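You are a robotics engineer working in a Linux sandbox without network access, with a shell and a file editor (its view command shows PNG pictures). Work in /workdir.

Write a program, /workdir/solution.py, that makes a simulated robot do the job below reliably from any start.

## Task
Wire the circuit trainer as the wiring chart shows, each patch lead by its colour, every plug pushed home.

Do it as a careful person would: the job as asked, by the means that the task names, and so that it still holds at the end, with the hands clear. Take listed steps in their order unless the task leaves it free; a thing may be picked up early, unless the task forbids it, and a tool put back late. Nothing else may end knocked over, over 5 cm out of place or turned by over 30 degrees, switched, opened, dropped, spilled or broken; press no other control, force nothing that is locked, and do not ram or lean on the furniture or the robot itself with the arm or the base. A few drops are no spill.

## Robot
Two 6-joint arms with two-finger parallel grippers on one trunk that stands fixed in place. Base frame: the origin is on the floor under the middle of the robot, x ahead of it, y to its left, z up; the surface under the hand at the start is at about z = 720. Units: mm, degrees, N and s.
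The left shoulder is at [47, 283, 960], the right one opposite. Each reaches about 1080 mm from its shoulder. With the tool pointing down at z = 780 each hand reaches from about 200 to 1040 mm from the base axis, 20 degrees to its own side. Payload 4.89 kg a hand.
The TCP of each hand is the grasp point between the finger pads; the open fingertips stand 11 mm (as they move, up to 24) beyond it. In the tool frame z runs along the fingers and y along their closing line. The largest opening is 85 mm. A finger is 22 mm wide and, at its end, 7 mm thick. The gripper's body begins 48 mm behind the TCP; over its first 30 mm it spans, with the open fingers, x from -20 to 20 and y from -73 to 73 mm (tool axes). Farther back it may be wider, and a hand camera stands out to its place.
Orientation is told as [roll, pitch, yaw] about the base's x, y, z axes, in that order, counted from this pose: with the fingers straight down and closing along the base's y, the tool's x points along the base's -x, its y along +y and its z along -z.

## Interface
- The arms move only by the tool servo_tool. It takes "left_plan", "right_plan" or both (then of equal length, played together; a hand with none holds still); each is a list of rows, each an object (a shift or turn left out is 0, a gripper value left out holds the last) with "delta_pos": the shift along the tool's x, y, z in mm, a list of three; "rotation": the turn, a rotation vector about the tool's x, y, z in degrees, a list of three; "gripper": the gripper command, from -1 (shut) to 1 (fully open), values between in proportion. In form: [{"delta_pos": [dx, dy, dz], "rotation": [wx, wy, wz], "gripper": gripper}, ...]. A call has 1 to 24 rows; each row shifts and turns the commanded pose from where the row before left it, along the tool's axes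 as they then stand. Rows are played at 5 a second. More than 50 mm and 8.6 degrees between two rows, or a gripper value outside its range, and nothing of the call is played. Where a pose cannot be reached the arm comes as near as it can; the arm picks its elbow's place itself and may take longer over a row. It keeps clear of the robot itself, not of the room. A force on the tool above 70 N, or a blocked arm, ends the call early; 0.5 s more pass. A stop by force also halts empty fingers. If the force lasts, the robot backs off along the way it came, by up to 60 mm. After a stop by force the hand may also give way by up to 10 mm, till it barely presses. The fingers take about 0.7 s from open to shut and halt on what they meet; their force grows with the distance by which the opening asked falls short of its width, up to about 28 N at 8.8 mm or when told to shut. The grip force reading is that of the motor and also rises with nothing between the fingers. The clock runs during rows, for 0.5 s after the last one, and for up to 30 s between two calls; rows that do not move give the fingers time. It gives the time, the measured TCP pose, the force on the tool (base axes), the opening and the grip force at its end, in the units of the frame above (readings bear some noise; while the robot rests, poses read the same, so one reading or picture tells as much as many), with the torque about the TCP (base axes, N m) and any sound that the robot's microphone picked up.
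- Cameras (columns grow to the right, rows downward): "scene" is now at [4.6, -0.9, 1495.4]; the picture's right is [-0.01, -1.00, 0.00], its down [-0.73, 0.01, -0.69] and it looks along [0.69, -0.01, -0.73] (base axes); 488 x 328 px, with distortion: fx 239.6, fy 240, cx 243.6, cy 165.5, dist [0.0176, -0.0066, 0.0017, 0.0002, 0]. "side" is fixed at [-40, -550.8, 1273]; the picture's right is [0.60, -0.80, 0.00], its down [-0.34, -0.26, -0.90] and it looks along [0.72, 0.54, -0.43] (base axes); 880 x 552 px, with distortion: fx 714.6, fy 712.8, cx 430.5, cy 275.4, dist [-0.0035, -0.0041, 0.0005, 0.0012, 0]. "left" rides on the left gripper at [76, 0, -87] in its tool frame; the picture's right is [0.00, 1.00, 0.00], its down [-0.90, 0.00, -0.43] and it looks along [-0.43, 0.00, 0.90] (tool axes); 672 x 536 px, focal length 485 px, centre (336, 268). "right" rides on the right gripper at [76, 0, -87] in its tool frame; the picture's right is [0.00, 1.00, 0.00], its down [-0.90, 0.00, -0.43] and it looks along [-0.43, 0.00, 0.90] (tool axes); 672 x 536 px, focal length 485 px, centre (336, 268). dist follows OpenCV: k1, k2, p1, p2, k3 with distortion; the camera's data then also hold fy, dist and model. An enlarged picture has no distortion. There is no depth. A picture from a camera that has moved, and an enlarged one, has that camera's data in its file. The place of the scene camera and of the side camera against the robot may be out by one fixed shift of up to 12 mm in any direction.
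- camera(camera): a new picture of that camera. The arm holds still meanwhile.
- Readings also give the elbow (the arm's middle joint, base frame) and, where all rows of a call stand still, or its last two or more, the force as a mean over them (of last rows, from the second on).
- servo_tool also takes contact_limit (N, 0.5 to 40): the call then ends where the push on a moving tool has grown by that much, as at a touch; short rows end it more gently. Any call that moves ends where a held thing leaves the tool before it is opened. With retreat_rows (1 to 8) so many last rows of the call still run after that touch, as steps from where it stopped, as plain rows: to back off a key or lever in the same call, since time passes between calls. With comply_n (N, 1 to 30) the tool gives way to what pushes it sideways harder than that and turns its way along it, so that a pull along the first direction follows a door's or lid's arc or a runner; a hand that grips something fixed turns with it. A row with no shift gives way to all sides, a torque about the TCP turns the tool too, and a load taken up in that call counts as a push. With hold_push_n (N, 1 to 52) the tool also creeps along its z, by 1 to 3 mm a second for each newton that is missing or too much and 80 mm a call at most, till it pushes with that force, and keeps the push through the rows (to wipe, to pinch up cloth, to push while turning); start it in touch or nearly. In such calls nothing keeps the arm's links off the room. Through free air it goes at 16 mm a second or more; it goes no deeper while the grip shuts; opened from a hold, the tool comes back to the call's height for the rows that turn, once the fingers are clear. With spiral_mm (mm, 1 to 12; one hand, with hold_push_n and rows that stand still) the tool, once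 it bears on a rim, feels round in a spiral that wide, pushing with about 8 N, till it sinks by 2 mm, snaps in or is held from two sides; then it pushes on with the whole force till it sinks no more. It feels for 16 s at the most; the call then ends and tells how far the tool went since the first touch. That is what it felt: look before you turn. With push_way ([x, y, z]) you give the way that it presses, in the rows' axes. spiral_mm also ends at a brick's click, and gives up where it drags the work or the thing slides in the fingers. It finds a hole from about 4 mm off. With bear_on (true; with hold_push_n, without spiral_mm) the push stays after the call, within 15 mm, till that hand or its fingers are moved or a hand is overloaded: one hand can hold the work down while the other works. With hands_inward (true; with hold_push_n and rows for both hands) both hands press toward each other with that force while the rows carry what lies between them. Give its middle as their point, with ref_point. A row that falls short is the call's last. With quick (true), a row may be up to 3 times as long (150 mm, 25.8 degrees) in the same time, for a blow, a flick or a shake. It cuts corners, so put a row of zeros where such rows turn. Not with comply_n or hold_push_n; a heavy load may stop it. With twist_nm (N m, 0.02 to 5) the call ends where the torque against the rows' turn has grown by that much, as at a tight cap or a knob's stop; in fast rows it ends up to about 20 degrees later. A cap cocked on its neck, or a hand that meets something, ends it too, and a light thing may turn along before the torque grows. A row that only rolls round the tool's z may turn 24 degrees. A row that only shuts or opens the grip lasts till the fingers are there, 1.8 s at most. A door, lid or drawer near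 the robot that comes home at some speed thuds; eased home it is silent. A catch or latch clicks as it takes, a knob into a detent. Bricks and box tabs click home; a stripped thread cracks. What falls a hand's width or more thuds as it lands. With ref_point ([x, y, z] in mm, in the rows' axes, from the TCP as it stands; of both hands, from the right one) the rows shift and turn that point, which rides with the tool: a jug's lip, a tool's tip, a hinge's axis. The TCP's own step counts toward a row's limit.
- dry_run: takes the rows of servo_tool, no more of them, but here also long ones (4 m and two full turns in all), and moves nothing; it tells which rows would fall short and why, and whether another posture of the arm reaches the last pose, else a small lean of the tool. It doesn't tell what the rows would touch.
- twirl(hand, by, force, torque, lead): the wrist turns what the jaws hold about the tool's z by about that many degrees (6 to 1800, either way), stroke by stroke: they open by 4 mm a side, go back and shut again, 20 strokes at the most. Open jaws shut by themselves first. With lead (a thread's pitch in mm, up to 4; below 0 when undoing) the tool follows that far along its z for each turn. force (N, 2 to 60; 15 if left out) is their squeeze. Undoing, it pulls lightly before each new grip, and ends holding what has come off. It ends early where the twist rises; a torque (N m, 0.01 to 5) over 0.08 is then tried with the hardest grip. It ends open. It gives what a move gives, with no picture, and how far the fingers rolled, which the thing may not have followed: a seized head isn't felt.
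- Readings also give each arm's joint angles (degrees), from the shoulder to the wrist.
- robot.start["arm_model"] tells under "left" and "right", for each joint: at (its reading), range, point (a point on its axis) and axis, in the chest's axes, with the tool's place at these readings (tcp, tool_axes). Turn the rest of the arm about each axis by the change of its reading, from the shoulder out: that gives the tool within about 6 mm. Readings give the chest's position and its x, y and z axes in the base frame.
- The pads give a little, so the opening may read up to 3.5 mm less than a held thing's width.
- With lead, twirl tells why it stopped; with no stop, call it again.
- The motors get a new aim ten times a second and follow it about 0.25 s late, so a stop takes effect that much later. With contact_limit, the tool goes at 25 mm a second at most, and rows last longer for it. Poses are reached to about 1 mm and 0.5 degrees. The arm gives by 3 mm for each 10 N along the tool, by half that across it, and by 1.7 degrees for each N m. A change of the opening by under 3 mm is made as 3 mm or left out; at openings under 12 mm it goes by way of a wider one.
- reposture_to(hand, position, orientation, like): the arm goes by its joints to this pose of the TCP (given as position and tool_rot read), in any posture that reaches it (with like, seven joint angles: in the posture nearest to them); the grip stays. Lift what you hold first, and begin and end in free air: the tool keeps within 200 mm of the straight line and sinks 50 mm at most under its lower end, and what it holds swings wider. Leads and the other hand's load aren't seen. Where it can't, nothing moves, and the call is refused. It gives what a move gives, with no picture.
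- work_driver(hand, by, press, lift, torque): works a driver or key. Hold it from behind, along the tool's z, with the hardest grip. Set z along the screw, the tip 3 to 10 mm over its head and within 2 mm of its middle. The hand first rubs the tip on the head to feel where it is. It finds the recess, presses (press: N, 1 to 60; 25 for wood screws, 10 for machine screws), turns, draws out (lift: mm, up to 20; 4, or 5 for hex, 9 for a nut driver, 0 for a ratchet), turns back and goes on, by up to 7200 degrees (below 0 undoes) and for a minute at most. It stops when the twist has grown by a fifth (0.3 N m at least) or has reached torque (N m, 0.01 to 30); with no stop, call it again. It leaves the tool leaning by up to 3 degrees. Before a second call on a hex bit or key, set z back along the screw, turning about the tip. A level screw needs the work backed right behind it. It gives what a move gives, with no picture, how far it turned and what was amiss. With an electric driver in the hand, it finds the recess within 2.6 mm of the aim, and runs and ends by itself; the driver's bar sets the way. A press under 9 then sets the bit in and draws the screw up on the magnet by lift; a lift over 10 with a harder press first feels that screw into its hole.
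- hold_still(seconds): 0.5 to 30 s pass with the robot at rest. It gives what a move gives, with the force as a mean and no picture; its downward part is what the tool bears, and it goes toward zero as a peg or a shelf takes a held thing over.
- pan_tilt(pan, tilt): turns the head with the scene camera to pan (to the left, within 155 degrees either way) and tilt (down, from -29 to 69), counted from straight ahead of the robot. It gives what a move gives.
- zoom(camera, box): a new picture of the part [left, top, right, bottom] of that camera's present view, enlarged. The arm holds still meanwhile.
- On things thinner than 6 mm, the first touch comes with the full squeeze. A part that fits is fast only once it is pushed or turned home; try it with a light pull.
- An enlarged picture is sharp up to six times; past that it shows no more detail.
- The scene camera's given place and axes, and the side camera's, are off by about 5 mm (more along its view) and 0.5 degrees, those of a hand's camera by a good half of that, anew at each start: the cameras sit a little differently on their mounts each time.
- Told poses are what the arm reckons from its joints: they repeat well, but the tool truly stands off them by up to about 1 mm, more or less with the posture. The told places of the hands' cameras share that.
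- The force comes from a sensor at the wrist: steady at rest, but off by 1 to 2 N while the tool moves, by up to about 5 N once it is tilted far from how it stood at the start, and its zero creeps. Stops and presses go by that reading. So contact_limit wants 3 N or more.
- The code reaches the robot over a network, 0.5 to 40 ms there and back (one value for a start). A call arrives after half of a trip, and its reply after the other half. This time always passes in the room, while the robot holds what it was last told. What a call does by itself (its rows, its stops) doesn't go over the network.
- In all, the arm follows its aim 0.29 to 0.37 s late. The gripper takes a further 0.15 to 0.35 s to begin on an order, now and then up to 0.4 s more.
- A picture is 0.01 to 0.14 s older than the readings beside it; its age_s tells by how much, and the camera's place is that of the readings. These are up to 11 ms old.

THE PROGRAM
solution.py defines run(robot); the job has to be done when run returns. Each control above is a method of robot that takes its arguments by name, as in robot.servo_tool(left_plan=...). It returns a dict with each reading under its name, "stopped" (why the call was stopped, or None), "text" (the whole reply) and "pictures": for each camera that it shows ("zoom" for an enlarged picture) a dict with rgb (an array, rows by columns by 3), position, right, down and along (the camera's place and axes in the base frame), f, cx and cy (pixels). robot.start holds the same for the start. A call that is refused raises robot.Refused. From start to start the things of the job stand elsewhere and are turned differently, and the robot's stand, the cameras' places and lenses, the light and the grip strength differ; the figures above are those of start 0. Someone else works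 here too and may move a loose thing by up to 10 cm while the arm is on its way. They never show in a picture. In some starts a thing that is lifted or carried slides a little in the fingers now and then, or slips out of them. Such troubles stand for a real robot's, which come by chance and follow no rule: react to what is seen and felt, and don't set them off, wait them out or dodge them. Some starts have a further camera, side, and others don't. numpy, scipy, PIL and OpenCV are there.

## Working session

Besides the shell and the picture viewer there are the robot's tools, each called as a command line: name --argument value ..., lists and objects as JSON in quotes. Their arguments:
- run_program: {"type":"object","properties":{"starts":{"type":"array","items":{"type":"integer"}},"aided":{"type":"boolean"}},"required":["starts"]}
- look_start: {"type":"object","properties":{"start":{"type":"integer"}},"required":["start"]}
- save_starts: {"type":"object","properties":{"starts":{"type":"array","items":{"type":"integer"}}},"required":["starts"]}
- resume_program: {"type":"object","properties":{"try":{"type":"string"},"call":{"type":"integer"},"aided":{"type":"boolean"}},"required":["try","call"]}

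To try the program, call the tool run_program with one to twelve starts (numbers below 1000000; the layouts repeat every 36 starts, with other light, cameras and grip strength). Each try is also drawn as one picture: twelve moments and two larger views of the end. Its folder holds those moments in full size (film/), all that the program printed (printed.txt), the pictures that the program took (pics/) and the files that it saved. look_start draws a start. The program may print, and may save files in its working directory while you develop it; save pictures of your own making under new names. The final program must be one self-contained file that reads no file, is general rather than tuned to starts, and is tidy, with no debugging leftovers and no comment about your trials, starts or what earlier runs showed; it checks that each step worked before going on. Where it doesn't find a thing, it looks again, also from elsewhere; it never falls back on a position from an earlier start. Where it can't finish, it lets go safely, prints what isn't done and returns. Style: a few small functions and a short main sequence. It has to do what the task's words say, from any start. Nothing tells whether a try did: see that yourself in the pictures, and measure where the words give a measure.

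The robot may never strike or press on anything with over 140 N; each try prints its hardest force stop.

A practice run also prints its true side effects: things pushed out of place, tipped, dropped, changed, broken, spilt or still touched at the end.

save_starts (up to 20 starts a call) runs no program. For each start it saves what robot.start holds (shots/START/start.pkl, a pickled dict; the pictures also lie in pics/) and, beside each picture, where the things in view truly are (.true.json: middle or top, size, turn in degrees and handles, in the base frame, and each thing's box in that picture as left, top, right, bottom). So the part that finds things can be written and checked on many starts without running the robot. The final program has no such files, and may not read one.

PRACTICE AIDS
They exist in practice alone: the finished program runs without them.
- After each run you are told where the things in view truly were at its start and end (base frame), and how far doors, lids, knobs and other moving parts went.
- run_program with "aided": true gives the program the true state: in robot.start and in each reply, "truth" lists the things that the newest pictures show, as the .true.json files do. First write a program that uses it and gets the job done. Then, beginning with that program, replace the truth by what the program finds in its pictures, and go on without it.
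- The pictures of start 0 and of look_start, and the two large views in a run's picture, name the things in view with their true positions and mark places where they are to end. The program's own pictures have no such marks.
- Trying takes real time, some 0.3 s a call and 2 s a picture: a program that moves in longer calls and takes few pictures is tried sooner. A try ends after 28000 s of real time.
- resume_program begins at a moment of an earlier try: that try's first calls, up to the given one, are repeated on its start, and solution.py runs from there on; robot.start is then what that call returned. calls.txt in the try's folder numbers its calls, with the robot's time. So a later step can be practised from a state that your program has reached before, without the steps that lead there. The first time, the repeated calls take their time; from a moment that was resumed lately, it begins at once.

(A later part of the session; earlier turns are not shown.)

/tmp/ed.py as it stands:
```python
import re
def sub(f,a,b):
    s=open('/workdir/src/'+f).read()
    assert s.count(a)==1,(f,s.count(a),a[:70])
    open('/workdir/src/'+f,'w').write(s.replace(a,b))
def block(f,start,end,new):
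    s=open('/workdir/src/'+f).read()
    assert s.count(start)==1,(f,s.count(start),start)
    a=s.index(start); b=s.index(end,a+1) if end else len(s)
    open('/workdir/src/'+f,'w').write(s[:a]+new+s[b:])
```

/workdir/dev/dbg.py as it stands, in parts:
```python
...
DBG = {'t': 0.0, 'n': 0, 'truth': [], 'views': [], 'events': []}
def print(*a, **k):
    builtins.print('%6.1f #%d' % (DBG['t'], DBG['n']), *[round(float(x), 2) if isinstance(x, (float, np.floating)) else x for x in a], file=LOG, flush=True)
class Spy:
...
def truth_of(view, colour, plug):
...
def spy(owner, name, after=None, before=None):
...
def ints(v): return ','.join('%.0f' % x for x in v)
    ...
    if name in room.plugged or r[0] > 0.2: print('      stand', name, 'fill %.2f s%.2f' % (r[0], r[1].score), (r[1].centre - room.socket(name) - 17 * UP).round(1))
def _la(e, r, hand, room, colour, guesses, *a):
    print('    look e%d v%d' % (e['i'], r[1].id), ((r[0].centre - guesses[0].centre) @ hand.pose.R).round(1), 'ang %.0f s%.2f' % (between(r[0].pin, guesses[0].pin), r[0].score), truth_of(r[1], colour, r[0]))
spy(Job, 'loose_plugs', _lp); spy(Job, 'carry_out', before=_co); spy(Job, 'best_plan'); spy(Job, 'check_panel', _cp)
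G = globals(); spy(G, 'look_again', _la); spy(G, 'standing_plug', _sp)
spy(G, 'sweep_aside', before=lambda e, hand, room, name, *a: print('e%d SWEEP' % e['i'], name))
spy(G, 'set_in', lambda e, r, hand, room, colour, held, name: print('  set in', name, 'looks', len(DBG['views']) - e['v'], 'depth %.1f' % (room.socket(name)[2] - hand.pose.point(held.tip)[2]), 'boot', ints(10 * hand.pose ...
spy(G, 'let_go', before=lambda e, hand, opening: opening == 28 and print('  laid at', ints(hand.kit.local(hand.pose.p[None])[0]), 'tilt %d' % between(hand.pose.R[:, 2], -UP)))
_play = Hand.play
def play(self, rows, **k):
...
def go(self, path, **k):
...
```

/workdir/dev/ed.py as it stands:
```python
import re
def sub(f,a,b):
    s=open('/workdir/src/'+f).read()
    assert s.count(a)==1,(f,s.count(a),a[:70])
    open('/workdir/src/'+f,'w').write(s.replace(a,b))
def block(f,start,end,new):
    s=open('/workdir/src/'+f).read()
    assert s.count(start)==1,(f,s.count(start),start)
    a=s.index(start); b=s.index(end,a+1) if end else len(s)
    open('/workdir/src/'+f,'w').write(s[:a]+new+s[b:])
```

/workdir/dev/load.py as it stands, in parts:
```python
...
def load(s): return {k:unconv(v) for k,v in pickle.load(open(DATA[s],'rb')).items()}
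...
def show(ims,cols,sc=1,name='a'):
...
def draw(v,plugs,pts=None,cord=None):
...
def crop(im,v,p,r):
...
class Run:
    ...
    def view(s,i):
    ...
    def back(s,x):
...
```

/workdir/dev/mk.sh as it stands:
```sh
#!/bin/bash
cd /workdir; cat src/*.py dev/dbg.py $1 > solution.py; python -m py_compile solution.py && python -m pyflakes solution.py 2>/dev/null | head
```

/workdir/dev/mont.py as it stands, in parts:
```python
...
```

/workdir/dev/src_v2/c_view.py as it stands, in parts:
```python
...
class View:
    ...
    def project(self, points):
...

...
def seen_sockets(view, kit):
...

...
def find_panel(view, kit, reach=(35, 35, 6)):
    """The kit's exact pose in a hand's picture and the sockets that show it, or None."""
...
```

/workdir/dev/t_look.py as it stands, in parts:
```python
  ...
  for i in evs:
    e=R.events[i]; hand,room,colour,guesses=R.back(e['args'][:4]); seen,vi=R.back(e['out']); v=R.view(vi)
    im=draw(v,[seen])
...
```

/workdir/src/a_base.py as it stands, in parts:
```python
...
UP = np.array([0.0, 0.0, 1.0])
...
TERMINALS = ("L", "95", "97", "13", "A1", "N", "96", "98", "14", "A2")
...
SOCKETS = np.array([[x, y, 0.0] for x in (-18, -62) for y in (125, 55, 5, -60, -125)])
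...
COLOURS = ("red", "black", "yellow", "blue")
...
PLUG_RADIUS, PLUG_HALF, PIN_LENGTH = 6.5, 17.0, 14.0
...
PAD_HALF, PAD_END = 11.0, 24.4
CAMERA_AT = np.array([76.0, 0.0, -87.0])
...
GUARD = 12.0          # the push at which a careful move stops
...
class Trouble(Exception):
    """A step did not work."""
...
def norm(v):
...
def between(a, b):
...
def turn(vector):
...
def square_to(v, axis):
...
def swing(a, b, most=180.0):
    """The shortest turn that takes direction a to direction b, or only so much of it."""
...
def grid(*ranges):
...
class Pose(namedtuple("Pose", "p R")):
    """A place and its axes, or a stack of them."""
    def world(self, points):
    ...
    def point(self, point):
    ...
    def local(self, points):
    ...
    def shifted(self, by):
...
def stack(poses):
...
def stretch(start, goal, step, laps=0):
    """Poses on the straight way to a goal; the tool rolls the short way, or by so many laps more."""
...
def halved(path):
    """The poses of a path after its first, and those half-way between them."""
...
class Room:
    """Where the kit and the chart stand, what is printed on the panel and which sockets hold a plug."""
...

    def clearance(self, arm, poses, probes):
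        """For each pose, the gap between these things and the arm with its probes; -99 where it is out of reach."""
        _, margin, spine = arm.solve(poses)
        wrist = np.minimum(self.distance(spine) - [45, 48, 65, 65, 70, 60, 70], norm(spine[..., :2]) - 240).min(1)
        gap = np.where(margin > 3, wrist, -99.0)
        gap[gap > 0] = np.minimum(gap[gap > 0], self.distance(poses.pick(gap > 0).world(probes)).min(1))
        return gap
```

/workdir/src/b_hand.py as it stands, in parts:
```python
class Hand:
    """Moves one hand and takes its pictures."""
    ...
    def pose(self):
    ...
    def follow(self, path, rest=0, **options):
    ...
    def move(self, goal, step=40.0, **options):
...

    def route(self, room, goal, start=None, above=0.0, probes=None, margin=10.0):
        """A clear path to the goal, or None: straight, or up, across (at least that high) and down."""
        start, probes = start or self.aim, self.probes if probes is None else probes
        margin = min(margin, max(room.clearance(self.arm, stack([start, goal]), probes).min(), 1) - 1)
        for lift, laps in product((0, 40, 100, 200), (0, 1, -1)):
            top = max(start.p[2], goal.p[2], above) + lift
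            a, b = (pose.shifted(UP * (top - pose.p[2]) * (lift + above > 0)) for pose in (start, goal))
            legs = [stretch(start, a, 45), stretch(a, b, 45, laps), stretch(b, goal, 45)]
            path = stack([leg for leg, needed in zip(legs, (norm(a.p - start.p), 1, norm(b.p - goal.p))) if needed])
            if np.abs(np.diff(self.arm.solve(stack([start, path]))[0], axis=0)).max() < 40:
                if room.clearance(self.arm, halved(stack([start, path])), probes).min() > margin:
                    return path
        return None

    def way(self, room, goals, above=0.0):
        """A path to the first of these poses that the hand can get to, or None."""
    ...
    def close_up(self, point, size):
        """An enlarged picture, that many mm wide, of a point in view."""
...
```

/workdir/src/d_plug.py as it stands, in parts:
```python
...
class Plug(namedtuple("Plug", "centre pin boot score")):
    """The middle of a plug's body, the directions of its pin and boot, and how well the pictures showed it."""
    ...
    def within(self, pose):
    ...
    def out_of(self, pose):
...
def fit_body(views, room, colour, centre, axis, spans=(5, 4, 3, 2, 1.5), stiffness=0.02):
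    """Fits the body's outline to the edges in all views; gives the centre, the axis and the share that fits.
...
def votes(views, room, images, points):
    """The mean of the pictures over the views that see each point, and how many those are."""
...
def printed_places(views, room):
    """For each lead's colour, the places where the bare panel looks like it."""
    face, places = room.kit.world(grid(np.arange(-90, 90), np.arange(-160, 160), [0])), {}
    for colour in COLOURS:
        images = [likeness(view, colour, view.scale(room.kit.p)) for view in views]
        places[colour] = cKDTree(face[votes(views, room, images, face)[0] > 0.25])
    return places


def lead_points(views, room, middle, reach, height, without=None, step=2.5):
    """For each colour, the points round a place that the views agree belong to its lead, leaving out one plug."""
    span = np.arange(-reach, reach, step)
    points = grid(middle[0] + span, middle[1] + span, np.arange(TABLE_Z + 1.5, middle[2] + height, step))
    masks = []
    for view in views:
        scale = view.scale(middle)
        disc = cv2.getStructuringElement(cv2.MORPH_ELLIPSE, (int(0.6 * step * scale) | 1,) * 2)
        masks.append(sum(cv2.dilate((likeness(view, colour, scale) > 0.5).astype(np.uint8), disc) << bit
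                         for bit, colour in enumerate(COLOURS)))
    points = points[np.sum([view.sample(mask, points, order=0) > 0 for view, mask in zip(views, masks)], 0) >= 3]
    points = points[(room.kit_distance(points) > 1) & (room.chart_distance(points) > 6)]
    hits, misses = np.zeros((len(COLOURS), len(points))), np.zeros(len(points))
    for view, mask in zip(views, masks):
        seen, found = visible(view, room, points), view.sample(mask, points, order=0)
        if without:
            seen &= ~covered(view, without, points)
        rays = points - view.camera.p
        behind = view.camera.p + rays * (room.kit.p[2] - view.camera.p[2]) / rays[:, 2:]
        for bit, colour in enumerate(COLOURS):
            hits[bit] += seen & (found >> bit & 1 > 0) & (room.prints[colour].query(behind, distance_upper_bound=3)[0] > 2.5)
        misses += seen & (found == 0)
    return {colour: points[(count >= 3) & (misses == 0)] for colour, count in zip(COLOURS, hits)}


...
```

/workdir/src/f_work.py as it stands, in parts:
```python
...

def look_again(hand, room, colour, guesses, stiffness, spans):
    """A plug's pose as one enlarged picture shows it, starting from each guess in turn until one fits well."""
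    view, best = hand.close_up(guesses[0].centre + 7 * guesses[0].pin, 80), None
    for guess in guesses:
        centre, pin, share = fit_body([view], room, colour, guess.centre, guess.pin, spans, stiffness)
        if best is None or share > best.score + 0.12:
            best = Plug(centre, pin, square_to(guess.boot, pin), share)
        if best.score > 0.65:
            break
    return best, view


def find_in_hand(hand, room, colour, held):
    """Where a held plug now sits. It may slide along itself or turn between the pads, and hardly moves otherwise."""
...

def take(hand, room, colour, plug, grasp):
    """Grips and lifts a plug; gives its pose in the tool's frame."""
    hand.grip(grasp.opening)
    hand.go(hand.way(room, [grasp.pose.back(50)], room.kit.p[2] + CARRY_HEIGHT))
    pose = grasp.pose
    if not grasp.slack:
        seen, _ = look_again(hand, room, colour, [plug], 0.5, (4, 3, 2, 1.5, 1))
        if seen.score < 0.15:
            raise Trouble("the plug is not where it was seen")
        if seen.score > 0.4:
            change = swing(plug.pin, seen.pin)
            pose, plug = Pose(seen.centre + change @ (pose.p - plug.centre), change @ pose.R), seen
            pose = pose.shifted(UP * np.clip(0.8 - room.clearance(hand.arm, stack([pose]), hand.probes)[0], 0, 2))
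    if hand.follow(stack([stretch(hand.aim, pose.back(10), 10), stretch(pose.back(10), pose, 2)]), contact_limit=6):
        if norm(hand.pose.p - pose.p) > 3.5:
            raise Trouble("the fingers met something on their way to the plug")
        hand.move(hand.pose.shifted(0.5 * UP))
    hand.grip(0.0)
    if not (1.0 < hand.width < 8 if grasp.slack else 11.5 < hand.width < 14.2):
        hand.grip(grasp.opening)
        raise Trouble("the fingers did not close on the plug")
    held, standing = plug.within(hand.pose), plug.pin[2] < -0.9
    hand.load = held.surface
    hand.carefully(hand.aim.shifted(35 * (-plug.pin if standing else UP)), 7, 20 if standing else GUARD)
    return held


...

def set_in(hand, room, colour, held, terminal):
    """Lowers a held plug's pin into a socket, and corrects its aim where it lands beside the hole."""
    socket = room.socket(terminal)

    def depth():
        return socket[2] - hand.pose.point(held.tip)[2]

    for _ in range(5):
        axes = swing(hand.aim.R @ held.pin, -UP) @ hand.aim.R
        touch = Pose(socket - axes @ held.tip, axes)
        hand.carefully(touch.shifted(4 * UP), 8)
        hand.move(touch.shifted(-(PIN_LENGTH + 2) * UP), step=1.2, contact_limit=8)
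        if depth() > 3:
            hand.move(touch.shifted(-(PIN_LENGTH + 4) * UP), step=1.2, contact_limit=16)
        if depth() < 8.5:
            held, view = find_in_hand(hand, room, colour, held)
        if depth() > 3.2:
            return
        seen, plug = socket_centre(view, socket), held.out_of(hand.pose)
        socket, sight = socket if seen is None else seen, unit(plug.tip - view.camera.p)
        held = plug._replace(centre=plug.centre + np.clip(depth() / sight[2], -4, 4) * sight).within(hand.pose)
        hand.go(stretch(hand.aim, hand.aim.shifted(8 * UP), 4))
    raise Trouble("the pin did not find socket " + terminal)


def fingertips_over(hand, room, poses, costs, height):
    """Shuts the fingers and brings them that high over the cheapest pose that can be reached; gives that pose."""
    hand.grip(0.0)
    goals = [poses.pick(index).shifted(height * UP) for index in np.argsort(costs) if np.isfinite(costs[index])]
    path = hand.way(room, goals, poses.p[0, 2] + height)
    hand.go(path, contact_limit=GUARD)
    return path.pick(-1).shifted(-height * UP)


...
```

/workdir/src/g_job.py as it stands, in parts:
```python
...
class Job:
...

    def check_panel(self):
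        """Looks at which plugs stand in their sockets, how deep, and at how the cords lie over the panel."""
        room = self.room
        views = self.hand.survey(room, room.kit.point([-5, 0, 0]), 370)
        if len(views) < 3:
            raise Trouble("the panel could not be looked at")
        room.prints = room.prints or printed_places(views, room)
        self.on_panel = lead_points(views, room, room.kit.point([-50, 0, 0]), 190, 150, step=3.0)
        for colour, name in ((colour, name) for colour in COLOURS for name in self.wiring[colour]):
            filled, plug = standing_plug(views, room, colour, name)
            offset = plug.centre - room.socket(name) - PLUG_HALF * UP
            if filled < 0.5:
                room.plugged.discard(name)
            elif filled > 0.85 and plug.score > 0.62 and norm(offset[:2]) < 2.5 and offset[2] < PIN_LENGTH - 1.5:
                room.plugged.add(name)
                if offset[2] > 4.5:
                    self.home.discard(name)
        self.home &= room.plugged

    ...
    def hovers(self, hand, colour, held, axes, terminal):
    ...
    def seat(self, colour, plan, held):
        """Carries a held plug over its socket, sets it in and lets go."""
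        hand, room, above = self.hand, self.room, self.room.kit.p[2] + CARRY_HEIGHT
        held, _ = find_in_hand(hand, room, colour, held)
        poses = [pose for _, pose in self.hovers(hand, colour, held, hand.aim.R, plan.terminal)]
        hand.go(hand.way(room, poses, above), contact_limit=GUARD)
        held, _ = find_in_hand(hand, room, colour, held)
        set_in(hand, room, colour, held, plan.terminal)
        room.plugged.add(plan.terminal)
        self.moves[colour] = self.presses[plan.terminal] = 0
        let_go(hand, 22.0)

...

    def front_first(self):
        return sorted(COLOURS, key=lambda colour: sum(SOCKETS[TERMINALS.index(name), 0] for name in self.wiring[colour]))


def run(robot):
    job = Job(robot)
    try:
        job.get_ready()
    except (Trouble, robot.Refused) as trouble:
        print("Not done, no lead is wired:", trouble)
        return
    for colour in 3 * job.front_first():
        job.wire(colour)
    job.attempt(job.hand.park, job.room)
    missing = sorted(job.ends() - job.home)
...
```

```bash
cd /workdir; cat > dev/exp.py <<'E'
def restore(robot, name, i):
    D = pickle.load(open('/workdir/runs/%s/dbg.pkl' % name, 'rb')); e = D['events'][i]; a = e['args']
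    rb = Spy(robot); now = robot.start
    rb.start = dict(D['start'], pictures=pickle.load(open('/workdir/shots/0/start.pkl', 'rb'))['pictures'])
    h = Hand(rb, a[0][1]); h.reply = now; h.aim = h.pose; h.opening = 0.0
    room = Room(Pose(*a[1][1]), Pose(*a[1][2])); room.plugged = a[1][3]; room.prints = a[1][4]; h.kit = room.kit
    v = [v for v in D['views'][:e['v']] if v['side'] == h.side][-1]; told, cam = Pose(*v['told']), Pose(*v['camera'])
    h.mount = np.r_[told.local(cam.p[None])[0], Rotation.from_matrix(told.R.T @ cam.R).as_rotvec(degrees=True)]; h.white = v['white']
    held = Plug(*a[3][1:]); h.load = held.surface
    return h, room, a[2], held, a[4]
def run(robot):
    h, room, colour, held, name = restore(robot, RUN, EV)
    socket = room.socket(name)
    axes = swing(h.aim.R @ held.pin, -UP) @ h.aim.R
    touch = Pose(socket - axes @ held.tip, axes)
    across = axes[:, 1]; along = square_to(axes @ (held.tip - CAMERA_AT), UP)
    def over(a, b):
        aim = touch.shifted(a * along + b * across)
        h.go(stretch(h.aim, h.aim.shifted(UP * max(aim.p[2] + 3 - h.aim.p[2], 0.1)), 5))
        h.go(stretch(h.aim, aim.shifted(3 * UP), 8)); h.go(stretch(h.aim, aim.shifted(3 * UP), 8))
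        return aim
    def where():
        d = h.pose.p - touch.p
        return '(%.1f %.1f %.1f)' % (d @ along, d @ across, d[2])
    body(h, room, colour, held, over, where)
    pickle.dump(dict(DBG), open('dbg.pkl', 'wb'))
E
cat > dev/exp1.py <<'E'
RUN, EV = '015_start4', 81
def body(h, room, colour, held, over, where):
    for b in (0, -1.2, 1.2):
        out = []
        for a in (-6, -4.5, -3, -1.5, 0, 1.5, 3, 4.5, 6):
            aim = over(a, b)
            h.move(aim.shifted(-8 * UP), step=1.0, contact_limit=5)
            out.append(where())
        builtins.print(*out)
        over(0, 0); h2, _ = find_in_hand(h, room, colour, held); builtins.print('tip moved', (h2.tip - held.tip).round(1), h2.score)
E
dev/mk.sh "dev/exp.py dev/exp1.py"; python - <<'E'
import pickle
D=pickle.load(open('/workdir/runs/015_start4/dbg.pkl','rb'))
print([(e['i'],e['n'],e['args'][4]) for e in D['events'] if e['name']=='set_in'])
E
```

```text
[(21, 98, 'A2'), (54, 207, 'N'), (81, 278, '96'), (103, 346, '96'), (151, 537, '13'), (178, 606, 'A1'), (197, 660, '14'), (220, 738, 'A1'), (237, 788, 'L'), (256, 846, '95')]
```

resume_program --try "runs/015_start4" --call 278 --aided true

```text
start 4: the program ran to its end; ended at 612 s after 120 calls; force stops 0; side effects: wr black a is still touched; picture: runs/016_start4/film.png
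truly, at the start (base frame, mm): red patch lead middle [624.0, 263.0, 737.0]; red patch plug middle [723.0, 285.0, 757.0], turned -90.0 degrees; red patch plug middle [723.0, 240.0, 757.0], turned -90.0 degrees; black patch lead middle [760.0, 172.0, 757.0]; black patch plug middle [789.0, 174.0, 728.0], turned 24.0 degrees; black patch plug middle [808.0, 124.0, 726.0], turned 43.0 degrees; yellow patch lead middle [669.0, -274.0, 741.0]; yellow patch plug middle [723.0, -245.0, 757.0], turned -90.0 degrees; yellow patch plug middle [769.0, -263.0, 735.0], turned -66.0 degrees; blue patch lead middle [697.0, -362.0, 740.0]; blue patch plug middle [758.0, -323.0, 735.0], turned -10.0 degrees; blue patch plug middle [712.0, -462.0, 726.0], turned 15.0 degrees; circuit trainer middle [668.0, -50.0, 778.0], turned -90.0 degrees; trainer kit board middle [613.0, -50.0, 733.0], turned -90.0 degrees; wiring chart middle [949.0, -51.0, 853.0], turned -91.0 degrees
truly, at the end (base frame, mm): red patch lead middle [624.0, 263.0, 737.0]; red patch plug middle [723.0, 285.0, 757.0], turned -90.0 degrees; red patch plug middle [723.0, 240.0, 757.0], turned -90.0 degrees; black patch lead middle [653.0, 103.0, 756.0]; black patch plug middle [603.0, 5.0, 800.0], turned -156.0 degrees; black patch plug middle [808.0, 121.0, 730.0], turned -23.0 degrees; yellow patch lead middle [668.0, -274.0, 741.0]; yellow patch plug middle [723.0, -245.0, 757.0], turned -90.0 degrees; blue patch lead middle [618.0, -30.0, 814.0]; blue patch plug middle [606.0, 75.0, 784.0], turned 13.0 degrees; blue patch plug middle [606.0, -175.0, 783.0], turned -109.0 degrees; trainer kit board middle [613.0, -50.0, 733.0], turned -90.0 degrees; circuit trainer middle [668.0, -50.0, 778.0], turned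 -90.0 degrees; wiring chart middle [949.0, -51.0, 853.0], turned -91.0 degrees
(-6.1 0.2 0.0) (-4.7 -0.3 0.0) (-2.6 0.4 0.0) (-1.6 -0.1 -0.1) (-0.1 -0.1 -0.3) (1.1 0.1 -0.2) (3.2 0.5 -6.1) (4.3 -0.5 -5.1) (4.9 -0.2 -4.5)
tip moved [-0.1 -0.3  0.2] 0.96
(-6.2 -0.9 -0.2) (-4.9 -0.9 -0.2) (-3.4 -0.5 -0.1) (-1.5 -1.1 -0.2) (0.1 -0.8 -0.3) (0.9 -1.0 -0.3) (3.2 -1.2 -0.5) (4.5 -1.7 -0.5) (5.6 -1.2 -4.2)
tip moved [ 0.1  0.9 -0.8] 0.96
(-5.9 1.2 -0.3) (-4.7 1.5 -0.3) (-2.9 1.1 -0.4) (-1.9 0.9 -0.5) (-0.3 1.4 -0.4) (1.5 1.7 -0.3) (2.9 0.9 -0.3) (5.0 1.2 -0.2) (5.9 1.0 -0.5)
tip moved [0.  0.5 0. ] 0.9715641
```

```bash
cd /workdir; cat > dev/exp1.py <<'E'
RUN, EV = '015_start4', 81
def body(h, room, colour, held, over, where):
    for a, b, s in ((2, 1, 4), (0, 0, 6), (7, -1, 6), (-2, 0, 8)):
        aim = over(a, b); t0 = DBG['t']
        r = h.play([{}] * 3, hold_push_n=14, spiral_mm=s, push_way=(-UP @ h.aim.R).tolist()); h.aim = h.pose
        builtins.print(a, b, s, where(), '%.1fs' % (DBG['t'] - t0), h.force, r, [l[:260] for l in h.reply['text'].split('\n') if not l.startswith(('left_', 'right_', 't:', 'chest', 'head'))])
        over(0, 0); h2, _ = find_in_hand(h, room, colour, held); builtins.print('tip moved', (h2.tip - held.tip).round(1), h2.score)
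E
dev/mk.sh "dev/exp.py dev/exp1.py"
```

```text
(no output)
```

resume_program --try "runs/015_start4" --call 278 --aided true

```text
start 4: the program ran to its end; ended at 528 s after 32 calls; force stops 0; side effects: wr black a is still touched; wr black lead is still touched; picture: runs/017_start4/film.png
truly, at the start (base frame, mm): red patch lead middle [624.0, 263.0, 737.0]; red patch plug middle [723.0, 285.0, 757.0], turned -90.0 degrees; red patch plug middle [723.0, 240.0, 757.0], turned -90.0 degrees; black patch lead middle [760.0, 172.0, 757.0]; black patch plug middle [789.0, 174.0, 728.0], turned 24.0 degrees; black patch plug middle [808.0, 124.0, 726.0], turned 43.0 degrees; yellow patch lead middle [669.0, -274.0, 741.0]; yellow patch plug middle [723.0, -245.0, 757.0], turned -90.0 degrees; yellow patch plug middle [769.0, -263.0, 735.0], turned -66.0 degrees; blue patch lead middle [697.0, -362.0, 740.0]; blue patch plug middle [758.0, -323.0, 735.0], turned -10.0 degrees; blue patch plug middle [712.0, -462.0, 726.0], turned 15.0 degrees; circuit trainer middle [668.0, -50.0, 778.0], turned -90.0 degrees; trainer kit board middle [613.0, -50.0, 733.0], turned -90.0 degrees; wiring chart middle [949.0, -51.0, 853.0], turned -91.0 degrees
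truly, at the end (base frame, mm): red patch lead middle [624.0, 263.0, 737.0]; red patch plug middle [723.0, 285.0, 757.0], turned -90.0 degrees; red patch plug middle [723.0, 240.0, 757.0], turned -90.0 degrees; black patch lead middle [658.0, 105.0, 760.0]; black patch plug middle [603.0, 5.0, 811.0], turned -155.0 degrees; black patch plug middle [793.0, 67.0, 730.0], turned -135.0 degrees; yellow patch lead middle [668.0, -274.0, 741.0]; blue patch lead middle [618.0, -29.0, 814.0]; blue patch plug middle [606.0, 75.0, 784.0], turned 15.0 degrees; trainer kit board middle [613.0, -50.0, 733.0], turned -90.0 degrees; circuit trainer middle [668.0, -50.0, 778.0], turned -90.0 degrees; wiring chart middle [949.0, -51.0, 853.0], turned -91.0 degrees
2 1 4 (1.0 1.7 -14.7) 6.7s [ 1.2  2.4 -1.4] stopped in row 3 (left hand): it sank and bears again, or is held from two sides; the commanded pose is now the measured one ["left joints allow a turn about the tool's z of: [210.0, -140.0]", 'the left tool went since the first touch: [-1.2, 0.7, -14.4]', 'stopped in row 3 (left hand): it sank and bears again, or is held from two sides; the commanded pose is now the measured one']
tip moved [-0.5 -0.4 -0.8] 0.9583333
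0 0 6 (-5.3 -2.7 -4.8) 17.7s [ 3.7 -0.4  4.8] None ["left joints allow a turn about the tool's z of: [210.0, -130.0]", 'the left tool went since the first touch: [-4.6, -4.0, -3.6]']
tip moved [-3.6 -1.1 -2. ] 0.9166667
7 -1 6 (1.5 0.8 -24.2) 17.5s [ 0.7  1.9 -1.4] stopped in row 3 (left hand): it sank and bears again, or is held from two sides; the commanded pose is now the measured one ["left joints allow a turn about the tool's z of: [210.0, -140.0]", 'the left tool went since the first touch: [-6.1, 0.1, -19.4]', 'heard: snap', 'stopped in row 3 (left hand): it sank and bears again, or is held from two sides; the commanded pose is now the measured one']
tip moved [-5.2 -0.4 -8.7] 0.6666667
-2 0 8 (1.8 -3.1 -12.0) 18.1s [1.2 6.8 5.8] None ["left joints allow a turn about the tool's z of: [210.0, -130.0]", 'the left tool went since the first touch: [4.9, -1.3, -2.8]']
tip moved [-2.4  0.  -3.5] 0.48316956
```

```bash
cd /workdir; cat > dev/t_x.py <<'E'
exec(open('/workdir/dev/load.py').read())
def fih(v, room, colour, held, K, angles,gain):
    closing = np.array([0.0, 1.0, 0.0]); T=v.tool
    held = held._replace(centre=held.centre * (1 - closing), pin=square_to(held.pin, closing))
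    pivot = max(held.spine, key=lambda point: min(PAD_HALF - abs(point[0]), PAD_END - point[2])); arm=(pivot-held.centre)@held.pin/PLUG_HALF
    ways = np.kron(np.eye(2), T.R @ np.c_[np.cross(closing, held.pin), closing, held.pin])
    ways[:,0]+=arm*ways[:,4]
    stiffness = ways @ np.diag(K) @ ways.T
    best=None
    for slide,angle in product((0,7,-7),angles):
        g=held.out_of(Pose(pivot - turn(angle * closing) @ pivot + slide * held.pin, turn(angle * closing))).out_of(T)
        c,p,s=fit_body([v],room,colour,g.centre,g.pin,(7,5,4,3,2,1.5,1,1),stiffness)
        if best is None or s>best.score+gain: best=Plug(c,p,square_to(g.boot,p),s)
        if best.score>0.45: break
    return best.within(T)
cases=[]
for name in ('014_start2','014_start3','015_start4','015_start5'):
  R=Run(name)
  for e in R.events:
    if e['name']!='set_in': continue
    e1,e2=R.events[e['i']-2],R.events[e['i']-1]
    _,room,colour,g=R.back(e1['args'][:4]); v1=R.view(e1['out'][1]); v=R.view(e2['out'][1])
    tk=[t['centre'] for t in R.D['start']['truth'] if t['name']=='circuit trainer'][0]
    off=np.r_[room.kit.p[:2]-np.array(tk[:2]),room.kit.p[2]-773]
    cases.append((v,room,colour,g[0].within(v1.tool),[np.array(t['centre'])+off for t in v.truth if t['name']==colour+' patch plug']))
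print('lean ',*['%4d'%np.degrees(np.arctan2(c[3].pin[0],c[3].pin[2])) for c in cases]); print('     ',*['%4s'%c[2][:3] for c in cases])
for K in (None,[.1]*6,[.3,.3,.02,1,.04,.1],[2,.3,.02,1,.04,.1],[2,.3,.02,1,.15,.1],[2,.3,.02,1,.6,.1],[.3,.3,.02,1,.6,.1]):
    E=[];S=[]
    for v,room,colour,h,tr in cases:
        r=fih(v,room,colour,h,K,(0,),0.15) if K else h; w=r.out_of(v.tool); al=square_to(w.tip-v.camera.p,UP)
        d=min((w.centre+7*w.pin-t for t in tr),key=norm); E.append([d@al,d@np.cross(al,UP),d[2]]); S.append(r.score)
    E=np.array(E); print('     ',*['%4.1f'%x for x in E[:,0]],'|',K,E.mean(0).round(1),E.std(0).round(2),np.mean(S).round(2))
E
python dev/t_x.py
```

```text
lean    60    0   29   45   59   44   45   30    0   44   15   45    0    0   60   59   44  -74   60   29  -60    0   44   44    0    0    0   45   44
       bla  yel  yel  red  blu  blu  bla  red  blu  blu  bla  bla  yel  red  red  yel  blu  blu  bla  bla  bla  yel  yel  yel  red  red  blu  blu  bla
       0.3 -0.3  0.1 -0.1 -0.6 -0.6  0.2  0.4  0.3 -0.1  0.7 -0.0 -0.9  0.3 -0.1  0.1 -0.7  0.1  0.6  0.8  0.5 -0.2 -0.2 -0.2  1.3  1.0 -0.8 -0.6  1.1 | None [ 0.1 -0.  -0.2] [0.57 0.88 1.04] 0.91
       0.8 -0.3  0.7  1.4  0.4 -1.4  1.1  0.8  0.2  0.6  0.3  1.0 -0.3  0.2  0.5  0.4 -0.2  1.2  1.5  1.3  0.4  0.1  0.7 -0.6  1.6  1.3 -0.3 -0.6  1.3 | [0.1, 0.1, 0.1, 0.1, 0.1, 0.1] [ 0.5 -0.  -0.4] [0.71 0.51 0.73] 0.72
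       0.7 -1.4  0.7  1.8  0.4 -1.7  1.0  0.7  0.2  0.3  0.2  1.2 -0.6  0.3  0.5 -0.3 -0.6  1.2  1.5  1.3  0.9  0.1  0.5 -0.2  1.4  1.2 -0.6 -1.1  0.8 | [0.3, 0.3, 0.02, 1, 0.04, 0.1] [ 0.4 -0.  -0.3] [0.87 0.56 0.91] 0.71
       0.7 -1.5  0.7  1.8  0.4 -1.7  1.3  0.7  0.2 -0.0  0.2  1.2 -0.6  0.3  0.4 -0.3 -1.2  1.2  1.5  1.2  1.0  0.1  0.4  0.2  1.4  1.1 -0.7 -1.3  0.7 | [2, 0.3, 0.02, 1, 0.04, 0.1] [ 0.3 -0.  -0.3] [0.92 0.56 0.95] 0.71
       0.5 -1.4  0.6  0.8 -0.3 -0.9  0.6  0.6  0.2 -0.0  0.2  0.4 -0.6  0.3  0.2 -0.2 -0.9  1.2  1.1  1.2  1.0  0.1  0.0 -0.0  1.4  1.1 -0.7 -1.1  0.9 | [2, 0.3, 0.02, 1, 0.15, 0.1] [ 0.2 -0.  -0.3] [0.75 0.58 0.93] 0.71
       0.4 -0.2  0.5  0.1 -0.5 -0.6  0.3  0.5  0.2 -0.0  0.3  0.1 -0.6  0.3  0.1 -0.1 -0.7  1.1  0.8  1.1  1.0  0.0 -0.1 -0.2  1.4  1.1 -0.7 -0.7  1.1 | [2, 0.3, 0.02, 1, 0.6, 0.1] [ 0.2 -0.  -0.4] [0.61 0.61 0.76] 0.71
       0.5  0.2  0.6  0.6 -0.3 -0.5  0.8  0.6  0.2  0.2  0.2  0.3 -0.5  0.3  0.2 -0.0 -0.4  1.4  1.1  1.2  1.0  0.2  0.3 -0.6  1.5  1.2 -0.6 -0.3  1.3 | [0.3, 0.3, 0.02, 1, 0.6, 0.1] [ 0.4 -0.  -0.5] [0.61 0.6  0.78] 0.71
```

```bash
cd /workdir; grep -A4 "e34 PLAN\|e128 PLAN" runs/015_start4/dbg.txt | cut -c1-110; cat > dev/t_g.py <<'E'
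exec(open('/workdir/dev/load.py').read())
# draw the planned grasp's pads and the plug in the views of carry_out events
ims=[]
for name,evs in eval(sys.argv[1]):
  R=Run(name)
  for i in evs:
    job,colour,plan,views=R.back(R.events[i]['args'])
    for v in [R.view(k) for k in views[:int(sys.argv[2]) if len(sys.argv)>2 else 4]]:
        im=draw(v,[plan.plug]); g=plan.grasp
        for s in (1,-1):
            q=v.project(g.pose.world([[-11,s*g.opening/2,0],[-11,s*g.opening/2,24.4],[11,s*g.opening/2,24.4],[11,s*g.opening/2,0]]))
            cv2.polylines(im,[q.round().astype(np.int32)],False,(255,255,255),1)
        ims.append(cv2.resize(crop(im,v,plan.plug.centre,110),(300,300)))
show(ims,4,1)
E
python dev/t_g.py "[('015_start4',(34,128,143))]"
```

```text
 176.8 #135 e34 PLAN r blue 76,-261,-37 -> None slack 10 cost 12.0/4.0 tilt 14
 188.7 #140       force [-0.1  0.2  0.5] z -69.2 w 0.0
 190.2 #141 Trying again: the fingers did not close on the plug
 201.2 #146     drift [ 0.  -0.6  1.6]
 208.4 #156       stand 96 fill 0.38 s0.37 [ 0.1 -0.4 -2.4]
--
 702.2 #454 e128 PLAN l black -96,210,-36 -> 13 lean 45 cost 15.0/14.0 tilt 54
 711.8 #458     look e129 v105 [-0.3 -0.2 -0. ] ang 1 s0.79 err 1
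 716.8 #460       force [ 0.9  7.1 -0.2] z -78.1 w 0.0
 718.3 #461 Trying again: the fingers did not close on the plug
 739.7 #476       stand L fill 0.22 s0.46 [-1.1  0.  -0.6]
```

View /workdir/dev/a.png

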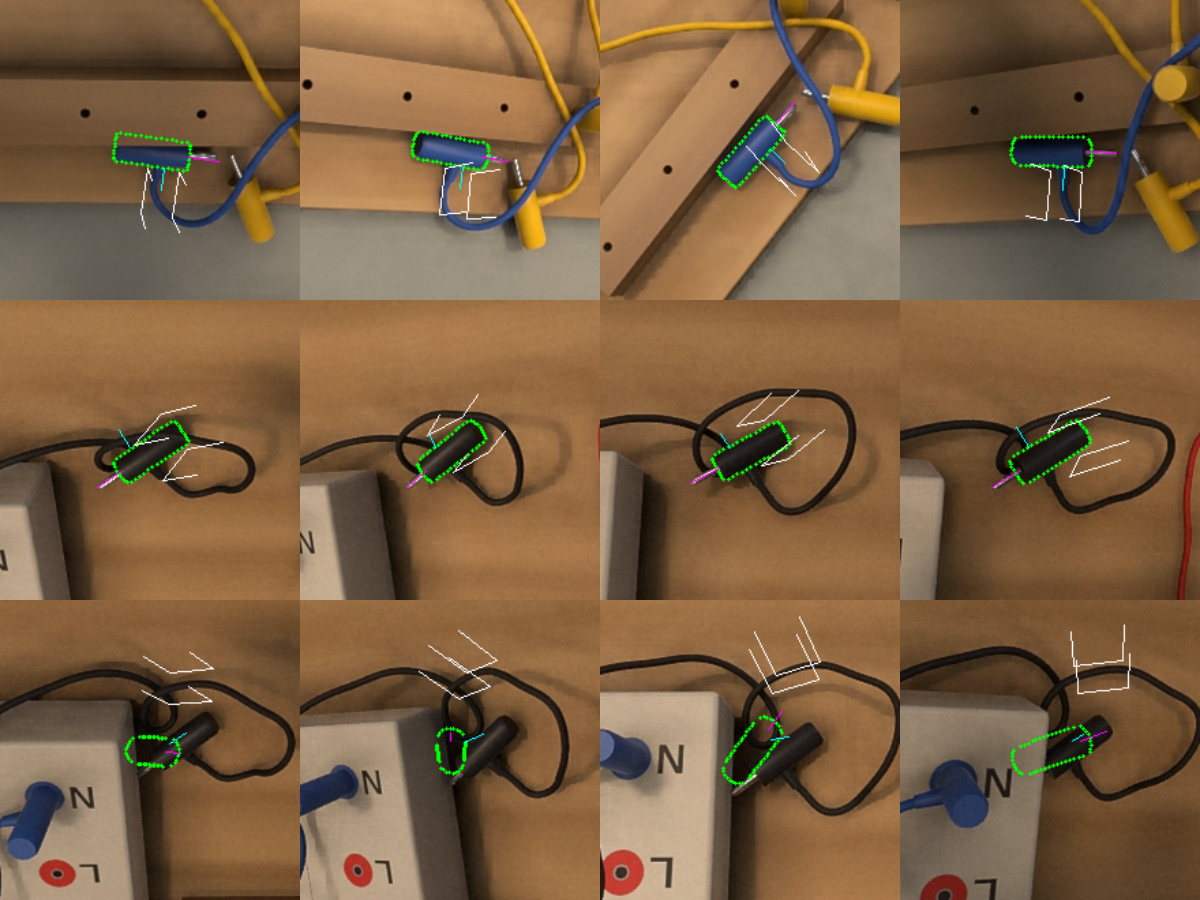

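```bash
cd /workdir; cat > /tmp/e4.py <<'E'
exec(open('/workdir/dev/ed.py').read())
sub('a_base.py','''    def clearance(self, arm, poses, probes):
        """For each pose, the gap between these things and the arm with its probes; -99 where it is out of reach."""''','''    def clearance(self, arm, poses, probes, play=4.0):
        """For each pose, the gap between these things and the arm with its probes; -99 where the joints lack play."""''')
sub('a_base.py','np.where(margin > 3, wrist, -99.0)','np.where(margin > play, wrist, -99.0)')
block('b_hand.py','        margin = min(margin, max(','        for lift, laps','''        at_start, at_goal = room.clearance(self.arm, stack([start, goal]), probes, 0)
        if at_start == -99 or at_goal < 0:
            return None
        margin = min(margin, at_start - 1, max(at_goal - 1, 0))
''')
sub('b_hand.py','halved(stack([start, path])), probes).min() > margin','halved(stack([start, path])), probes, 1).min() > margin')
sub('d_plug.py','face, places = room.kit.world(grid(np.arange(-90, 90), np.arange(-160, 160), [0])), {}','face, places = grid(np.arange(-90, 90), np.arange(-160, 160), [0]), {}')
sub('d_plug.py','votes(views, room, images, face)[0] > 0.25','votes(views, room, images, room.kit.world(face))[0] > 0.25')
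sub('d_plug.py','"""For each lead\'s colour, the places where the bare panel looks like it."""','"""For each lead\'s colour, the places in the kit\'s frame where the bare panel looks like it."""')
sub('d_plug.py','behind = view.camera.p + rays * (room.kit.p[2] - view.camera.p[2]) / rays[:, 2:]','behind = room.kit.local(view.camera.p + rays * (room.kit.p[2] - view.camera.p[2]) / rays[:, 2:])')
block('f_work.py','def look_again(','def take(','''# Where a pin is tried round a socket's middle: in the plane of the pads, in which its place is less sure, and across.
PECKS = sorted(((along + (across != 0), across) for across in (0, 1.4, -1.4) for along in range(-8, 9, 2)),
               key=lambda peck: np.hypot(peck[0] / 2.2, peck[1]))


def look_again(hand, room, colour, plug, stiffness, slides=(0,)):
    """A plug's pose as one enlarged picture shows it; it may have slid along itself by about so much."""
    view, best = hand.close_up(plug.centre + 7 * plug.pin, 80), None
    for slide in slides:
        centre, pin, share = fit_body([view], room, colour, plug.centre + slide * plug.pin, plug.pin, (5, 4, 3, 2, 1.5, 1), stiffness)
        if best is None or share > best.score + 0.15:
            best = Plug(centre, pin, square_to(plug.boot, pin), share)
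        if best.score > 0.45:
            break
    return best


def find_in_hand(hand, room, colour, held):
    """Where a held plug now sits. It may slide along itself, but it stays flat between the pads."""
    closing = np.array([0.0, 1.0, 0.0])
    held = held._replace(centre=held.centre * (1 - closing), pin=square_to(held.pin, closing))
    ways = np.kron(np.eye(2), hand.pose.R @ np.c_[np.cross(closing, held.pin), closing, held.pin])
    stiffness = ways @ np.diag([0.8, 0.3, 0.02, 1.0, 0.8, 0.1]) @ ways.T
    seen = look_again(hand, room, colour, held.out_of(hand.pose), stiffness, (0, 6, -6))
    return seen.within(hand.pose) if seen.score > 0.35 else held


''')
sub('f_work.py','seen, _ = look_again(hand, room, colour, [plug], 0.5, (4, 3, 2, 1.5, 1))','seen = look_again(hand, room, colour, plug, 0.5)')
block('f_work.py','def set_in(','def fingertips_over(','''def set_in(hand, room, held, terminal):
    """Lowers a held plug's pin into a socket; where it lands beside the hole, it is tried again close by."""
    touch = Pose(room.socket(terminal) - hand.aim.R @ held.tip, hand.aim.R)
    ways = np.array([np.cross(touch.R[:, 1], UP), touch.R[:, 1]])
    hand.go(stretch(hand.aim, touch.shifted(6 * UP), 8), contact_limit=GUARD)
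    for peck in PECKS:
        aim = touch.shifted(peck @ ways)
        hand.go(stack([aim.shifted((hand.aim.p[2] - aim.p[2]) * UP)]))
        over = aim.shifted((hand.aim.p[2] - aim.p[2]) * UP)
        hand.follow(stack([over, stretch(over, aim.shifted(-(PIN_LENGTH + 2) * UP), 1.0)]), contact_limit=5)
        if touch.p[2] - hand.pose.p[2] > 2:
            hand.move(hand.aim._replace(p=np.r_[hand.aim.p[:2], touch.p[2] - PIN_LENGTH - 5]), step=1.2, contact_limit=16)
        if touch.p[2] - hand.pose.p[2] > 4:
            return
        hand.move(hand.aim.shifted(4 * UP))
    hand.move(hand.aim.shifted(30 * UP), step=10)
    raise Trouble("the pin did not find socket " + terminal)


''')
block('g_job.py','        held, _ = find_in_hand(hand, room, colour, held)\n        poses','        room.plugged.add(plan','''        poses = [pose for _, pose in self.hovers(hand, colour, held, hand.aim.R, plan.terminal)]
        hand.go(hand.way(room, poses, above), contact_limit=GUARD)
        set_in(hand, room, find_in_hand(hand, room, colour, held), plan.terminal)
''')
sub('g_job.py','''        room.prints = room.prints or''','''        self.follow_kit(views)
        room.prints = room.prints or''')
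sub('g_job.py','    def check_panel(','''    def follow_kit(self, views):
        """Finds the kit anew if none of its sockets is where it was."""
        sockets = self.room.kit.world(SOCKETS)
        if not any(norm(centre - sockets[index]) < 2.5 for view in views for index, centre in seen_sockets(view, self.room.kit)):
            found = find_panel(views[0], self.room.kit, (105, 105, 15))
            if not found:
                raise Trouble("the trainer is not where it was")
            self.room.kit = self.hands[0].kit = self.hands[1].kit = found[0]

    def check_panel(''')
block('g_job.py','    def front_first(','def run(','''    def inner_first(self):
        """The leads from the middle of the panel outwards, so that no cord is strung across an empty socket."""
        return sorted(COLOURS, key=lambda colour: sum(abs(SOCKETS[TERMINALS.index(name), 1]) for name in self.wiring[colour]))


''')
sub('g_job.py','job.front_first()','job.inner_first()')
s=open('/workdir/dev/dbg.py').read()
a=s.index('def _la('); b=s.index("spy(Job, 'loose_plugs'")
s=s[:a]+'''def _la(e, r, hand, room, colour, plug, *a):
    class V: truth = DBG['truth']
    print('    look e%d v%d' % (e['i'], e['v']), ((r.centre - plug.centre) @ hand.pose.R).round(1), 'ang %.0f s%.2f' % (between(r.pin, plug.pin), r.score), truth_of(V, colour, r))
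'''+s[b:]
a=s.index("spy(G, 'set_in'"); b=s.index("spy(G, 'let_go'")
s=s[:a]+'''def _si(e, r, hand, room, held, name):
    d = hand.pose.point(held.tip) - room.socket(name); y = hand.pose.R[:, 1]
    print('  set in', name, 'pecks', (DBG['n'] - e['n'] - 1) // 3, 'at %.1f %.1f depth %.1f' % (d @ np.cross(y, UP), d @ y, -d[2]), 'boot', ints(10 * hand.pose.R @ held.boot @ room.kit.R))
spy(G, 'set_in', _si)
'''+s[b:]
s=s.replace("def print(*a, **k):\n","LAST = [None, 0]\ndef print(*a, **k):\n    if a and str(a[0]).startswith('Trying'):\n        LAST[1] = LAST[1] + 1 if LAST[0] == DBG['n'] else 0; LAST[0] = DBG['n']\n        if LAST[1] > 3: return\n")
open('/workdir/dev/dbg.py','w').write(s)
s=open('/workdir/dev/t_look.py').read()
s=s.replace("hand,room,colour,guesses=R.back(e['args'][:4]); seen,vi=R.back(e['out']); v=R.view(vi)","hand,room,colour,g=R.back(e['args'][:4]); guesses=[g]; seen=R.back(e['out']); v=R.view(e['v'])")
open('/workdir/dev/t_look.py','w').write(s)
E
python /tmp/e4.py; cat src/f_work.py | sed -n '30,115p'
```

```text
def take(hand, room, colour, plug, grasp):
    """Grips and lifts a plug; gives its pose in the tool's frame."""
    hand.grip(grasp.opening)
    hand.go(hand.way(room, [grasp.pose.back(50)], room.kit.p[2] + CARRY_HEIGHT))
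    pose = grasp.pose
    if not grasp.slack:
        seen = look_again(hand, room, colour, plug, 0.5)
        if seen.score < 0.15:
            raise Trouble("the plug is not where it was seen")
        if seen.score > 0.4:
            change = swing(plug.pin, seen.pin)
            pose, plug = Pose(seen.centre + change @ (pose.p - plug.centre), change @ pose.R), seen
            pose = pose.shifted(UP * np.clip(0.8 - room.clearance(hand.arm, stack([pose]), hand.probes)[0], 0, 2))
    if hand.follow(stack([stretch(hand.aim, pose.back(10), 10), stretch(pose.back(10), pose, 2)]), contact_limit=6):
        if norm(hand.pose.p - pose.p) > 3.5:
            raise Trouble("the fingers met something on their way to the plug")
        hand.move(hand.pose.shifted(0.5 * UP))
    hand.grip(0.0)
    if not (1.0 < hand.width < 8 if grasp.slack else 11.5 < hand.width < 14.2):
        hand.grip(grasp.opening)
        raise Trouble("the fingers did not close on the plug")
    held, standing = plug.within(hand.pose), plug.pin[2] < -0.9
    hand.load = held.surface
    hand.carefully(hand.aim.shifted(35 * (-plug.pin if standing else UP)), 7, 20 if standing else GUARD)
    return held


def let_go(hand, opening):
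    hand.grip(opening)
    hand.carefully(hand.aim.back(35), 10)


def lay_down(hand, room, poses, slack):
    """Lays what the hand holds down at the first of these poses that it has a clear way to."""
    above = room.kit.p[2] + max(90, 40 + slack)
    hand.go(hand.way(room, [pose.shifted(25 * UP) for pose in poses[:30]], above), contact_limit=GUARD)
    hand.move(hand.aim.shifted(-25 * UP), step=3, contact_limit=5)
    let_go(hand, 28.0)
    hand.carefully(hand.aim.shifted(50 * UP), 10)


def set_in(hand, room, held, terminal):
    """Lowers a held plug's pin into a socket; where it lands beside the hole, it is tried again close by."""
    touch = Pose(room.socket(terminal) - hand.aim.R @ held.tip, hand.aim.R)
    ways = np.array([np.cross(touch.R[:, 1], UP), touch.R[:, 1]])
    hand.go(stretch(hand.aim, touch.shifted(6 * UP), 8), contact_limit=GUARD)
    for peck in PECKS:
        aim = touch.shifted(peck @ ways)
        hand.go(stack([aim.shifted((hand.aim.p[2] - aim.p[2]) * UP)]))
        over = aim.shifted((hand.aim.p[2] - aim.p[2]) * UP)
        hand.follow(stack([over, stretch(over, aim.shifted(-(PIN_LENGTH + 2) * UP), 1.0)]), contact_limit=5)
        if touch.p[2] - hand.pose.p[2] > 2:
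            hand.move(hand.aim._replace(p=np.r_[hand.aim.p[:2], touch.p[2] - PIN_LENGTH - 5]), step=1.2, contact_limit=16)
        if touch.p[2] - hand.pose.p[2] > 4:
            return
        hand.move(hand.aim.shifted(4 * UP))
    hand.move(hand.aim.shifted(30 * UP), step=10)
    raise Trouble("the pin did not find socket " + terminal)


def fingertips_over(hand, room, poses, costs, height):
    """Shuts the fingers and brings them that high over the cheapest pose that can be reached; gives that pose."""
    hand.grip(0.0)
    goals = [poses.pick(index).shifted(height * UP) for index in np.argsort(costs) if np.isfinite(costs[index])]
    path = hand.way(room, goals, poses.p[0, 2] + height)
    hand.go(path, contact_limit=GUARD)
    return path.pick(-1).shifted(-height * UP)


def press_home(hand, room, terminal, leads):
    """Presses a plug down with the shut fingertips, ever harder, until it snaps in; gives how far it still stands out."""
    top = room.socket(terminal) + (2 * PLUG_HALF + PAD_END - 0.3) * UP
    poses = Pose(np.tile(top, (len(AZIMUTHS), 1)), spin(AZIMUTHS) @ TOOL_DOWN)
    home = fingertips_over(hand, room, poses, 0.02 * turning(poses.R, hand.aim.R) + tangle(poses, 0.0, leads), 24)
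    unloaded = hand.force[2]
    hand.move(home.shifted(-6 * UP), step=3, rest=1)
    for _ in range(10):
        push = hand.force[2] - unloaded
        if push > 47 or "snap" in hand.reply["text"] or hand.pose.p[2] < top[2] - 3:
            break
        hand.move(hand.aim.shifted(-np.clip((52 - push) / 3.3, 2, 5) * UP), step=2.5, rest=1)
    proud = hand.pose.p[2] - top[2]
    hand.move(home.shifted(45 * UP), step=15)
    return proud
```

```bash
cd /workdir; cat > /tmp/e5.py <<'E'
exec(open('/workdir/dev/ed.py').read())
sub('b_hand.py','margin = min(margin, at_start - 1, max(at_goal - 1, 0))','margin = np.clip(min(at_start, at_goal) - 1, 0, 10)')
sub('b_hand.py','probes=None, margin=10.0)','probes=None)')
block('f_work.py','    ways = np.array([np.cross(touch.R','    hand.move(hand.aim.shifted(30 * UP), step=10)','''    ways, height = np.array([np.cross(touch.R[:, 1], UP), touch.R[:, 1]]), 6.0
    hand.go(stretch(hand.aim, touch.shifted(height * UP), 8), contact_limit=GUARD)
    for peck in PECKS:
        over = touch.shifted(peck @ ways + height * UP)
        hand.go(stack([over]))
        hand.follow(stack([over, stretch(over, over.shifted(-22 * UP), 1.0)]), contact_limit=5)
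        if hand.pose.p[2] < touch.p[2] - 2:
            hand.move(hand.aim.shifted(-14 * UP), step=1.2, contact_limit=16)
        depth = touch.p[2] - hand.pose.p[2]
        if depth > 4:
            return
        height = 4 + max(-depth, 0)
        hand.move(hand.aim.shifted((height + depth) * UP))
''')
E
python /tmp/e5.py; dev/mk.sh
```

```text
(no output)
```

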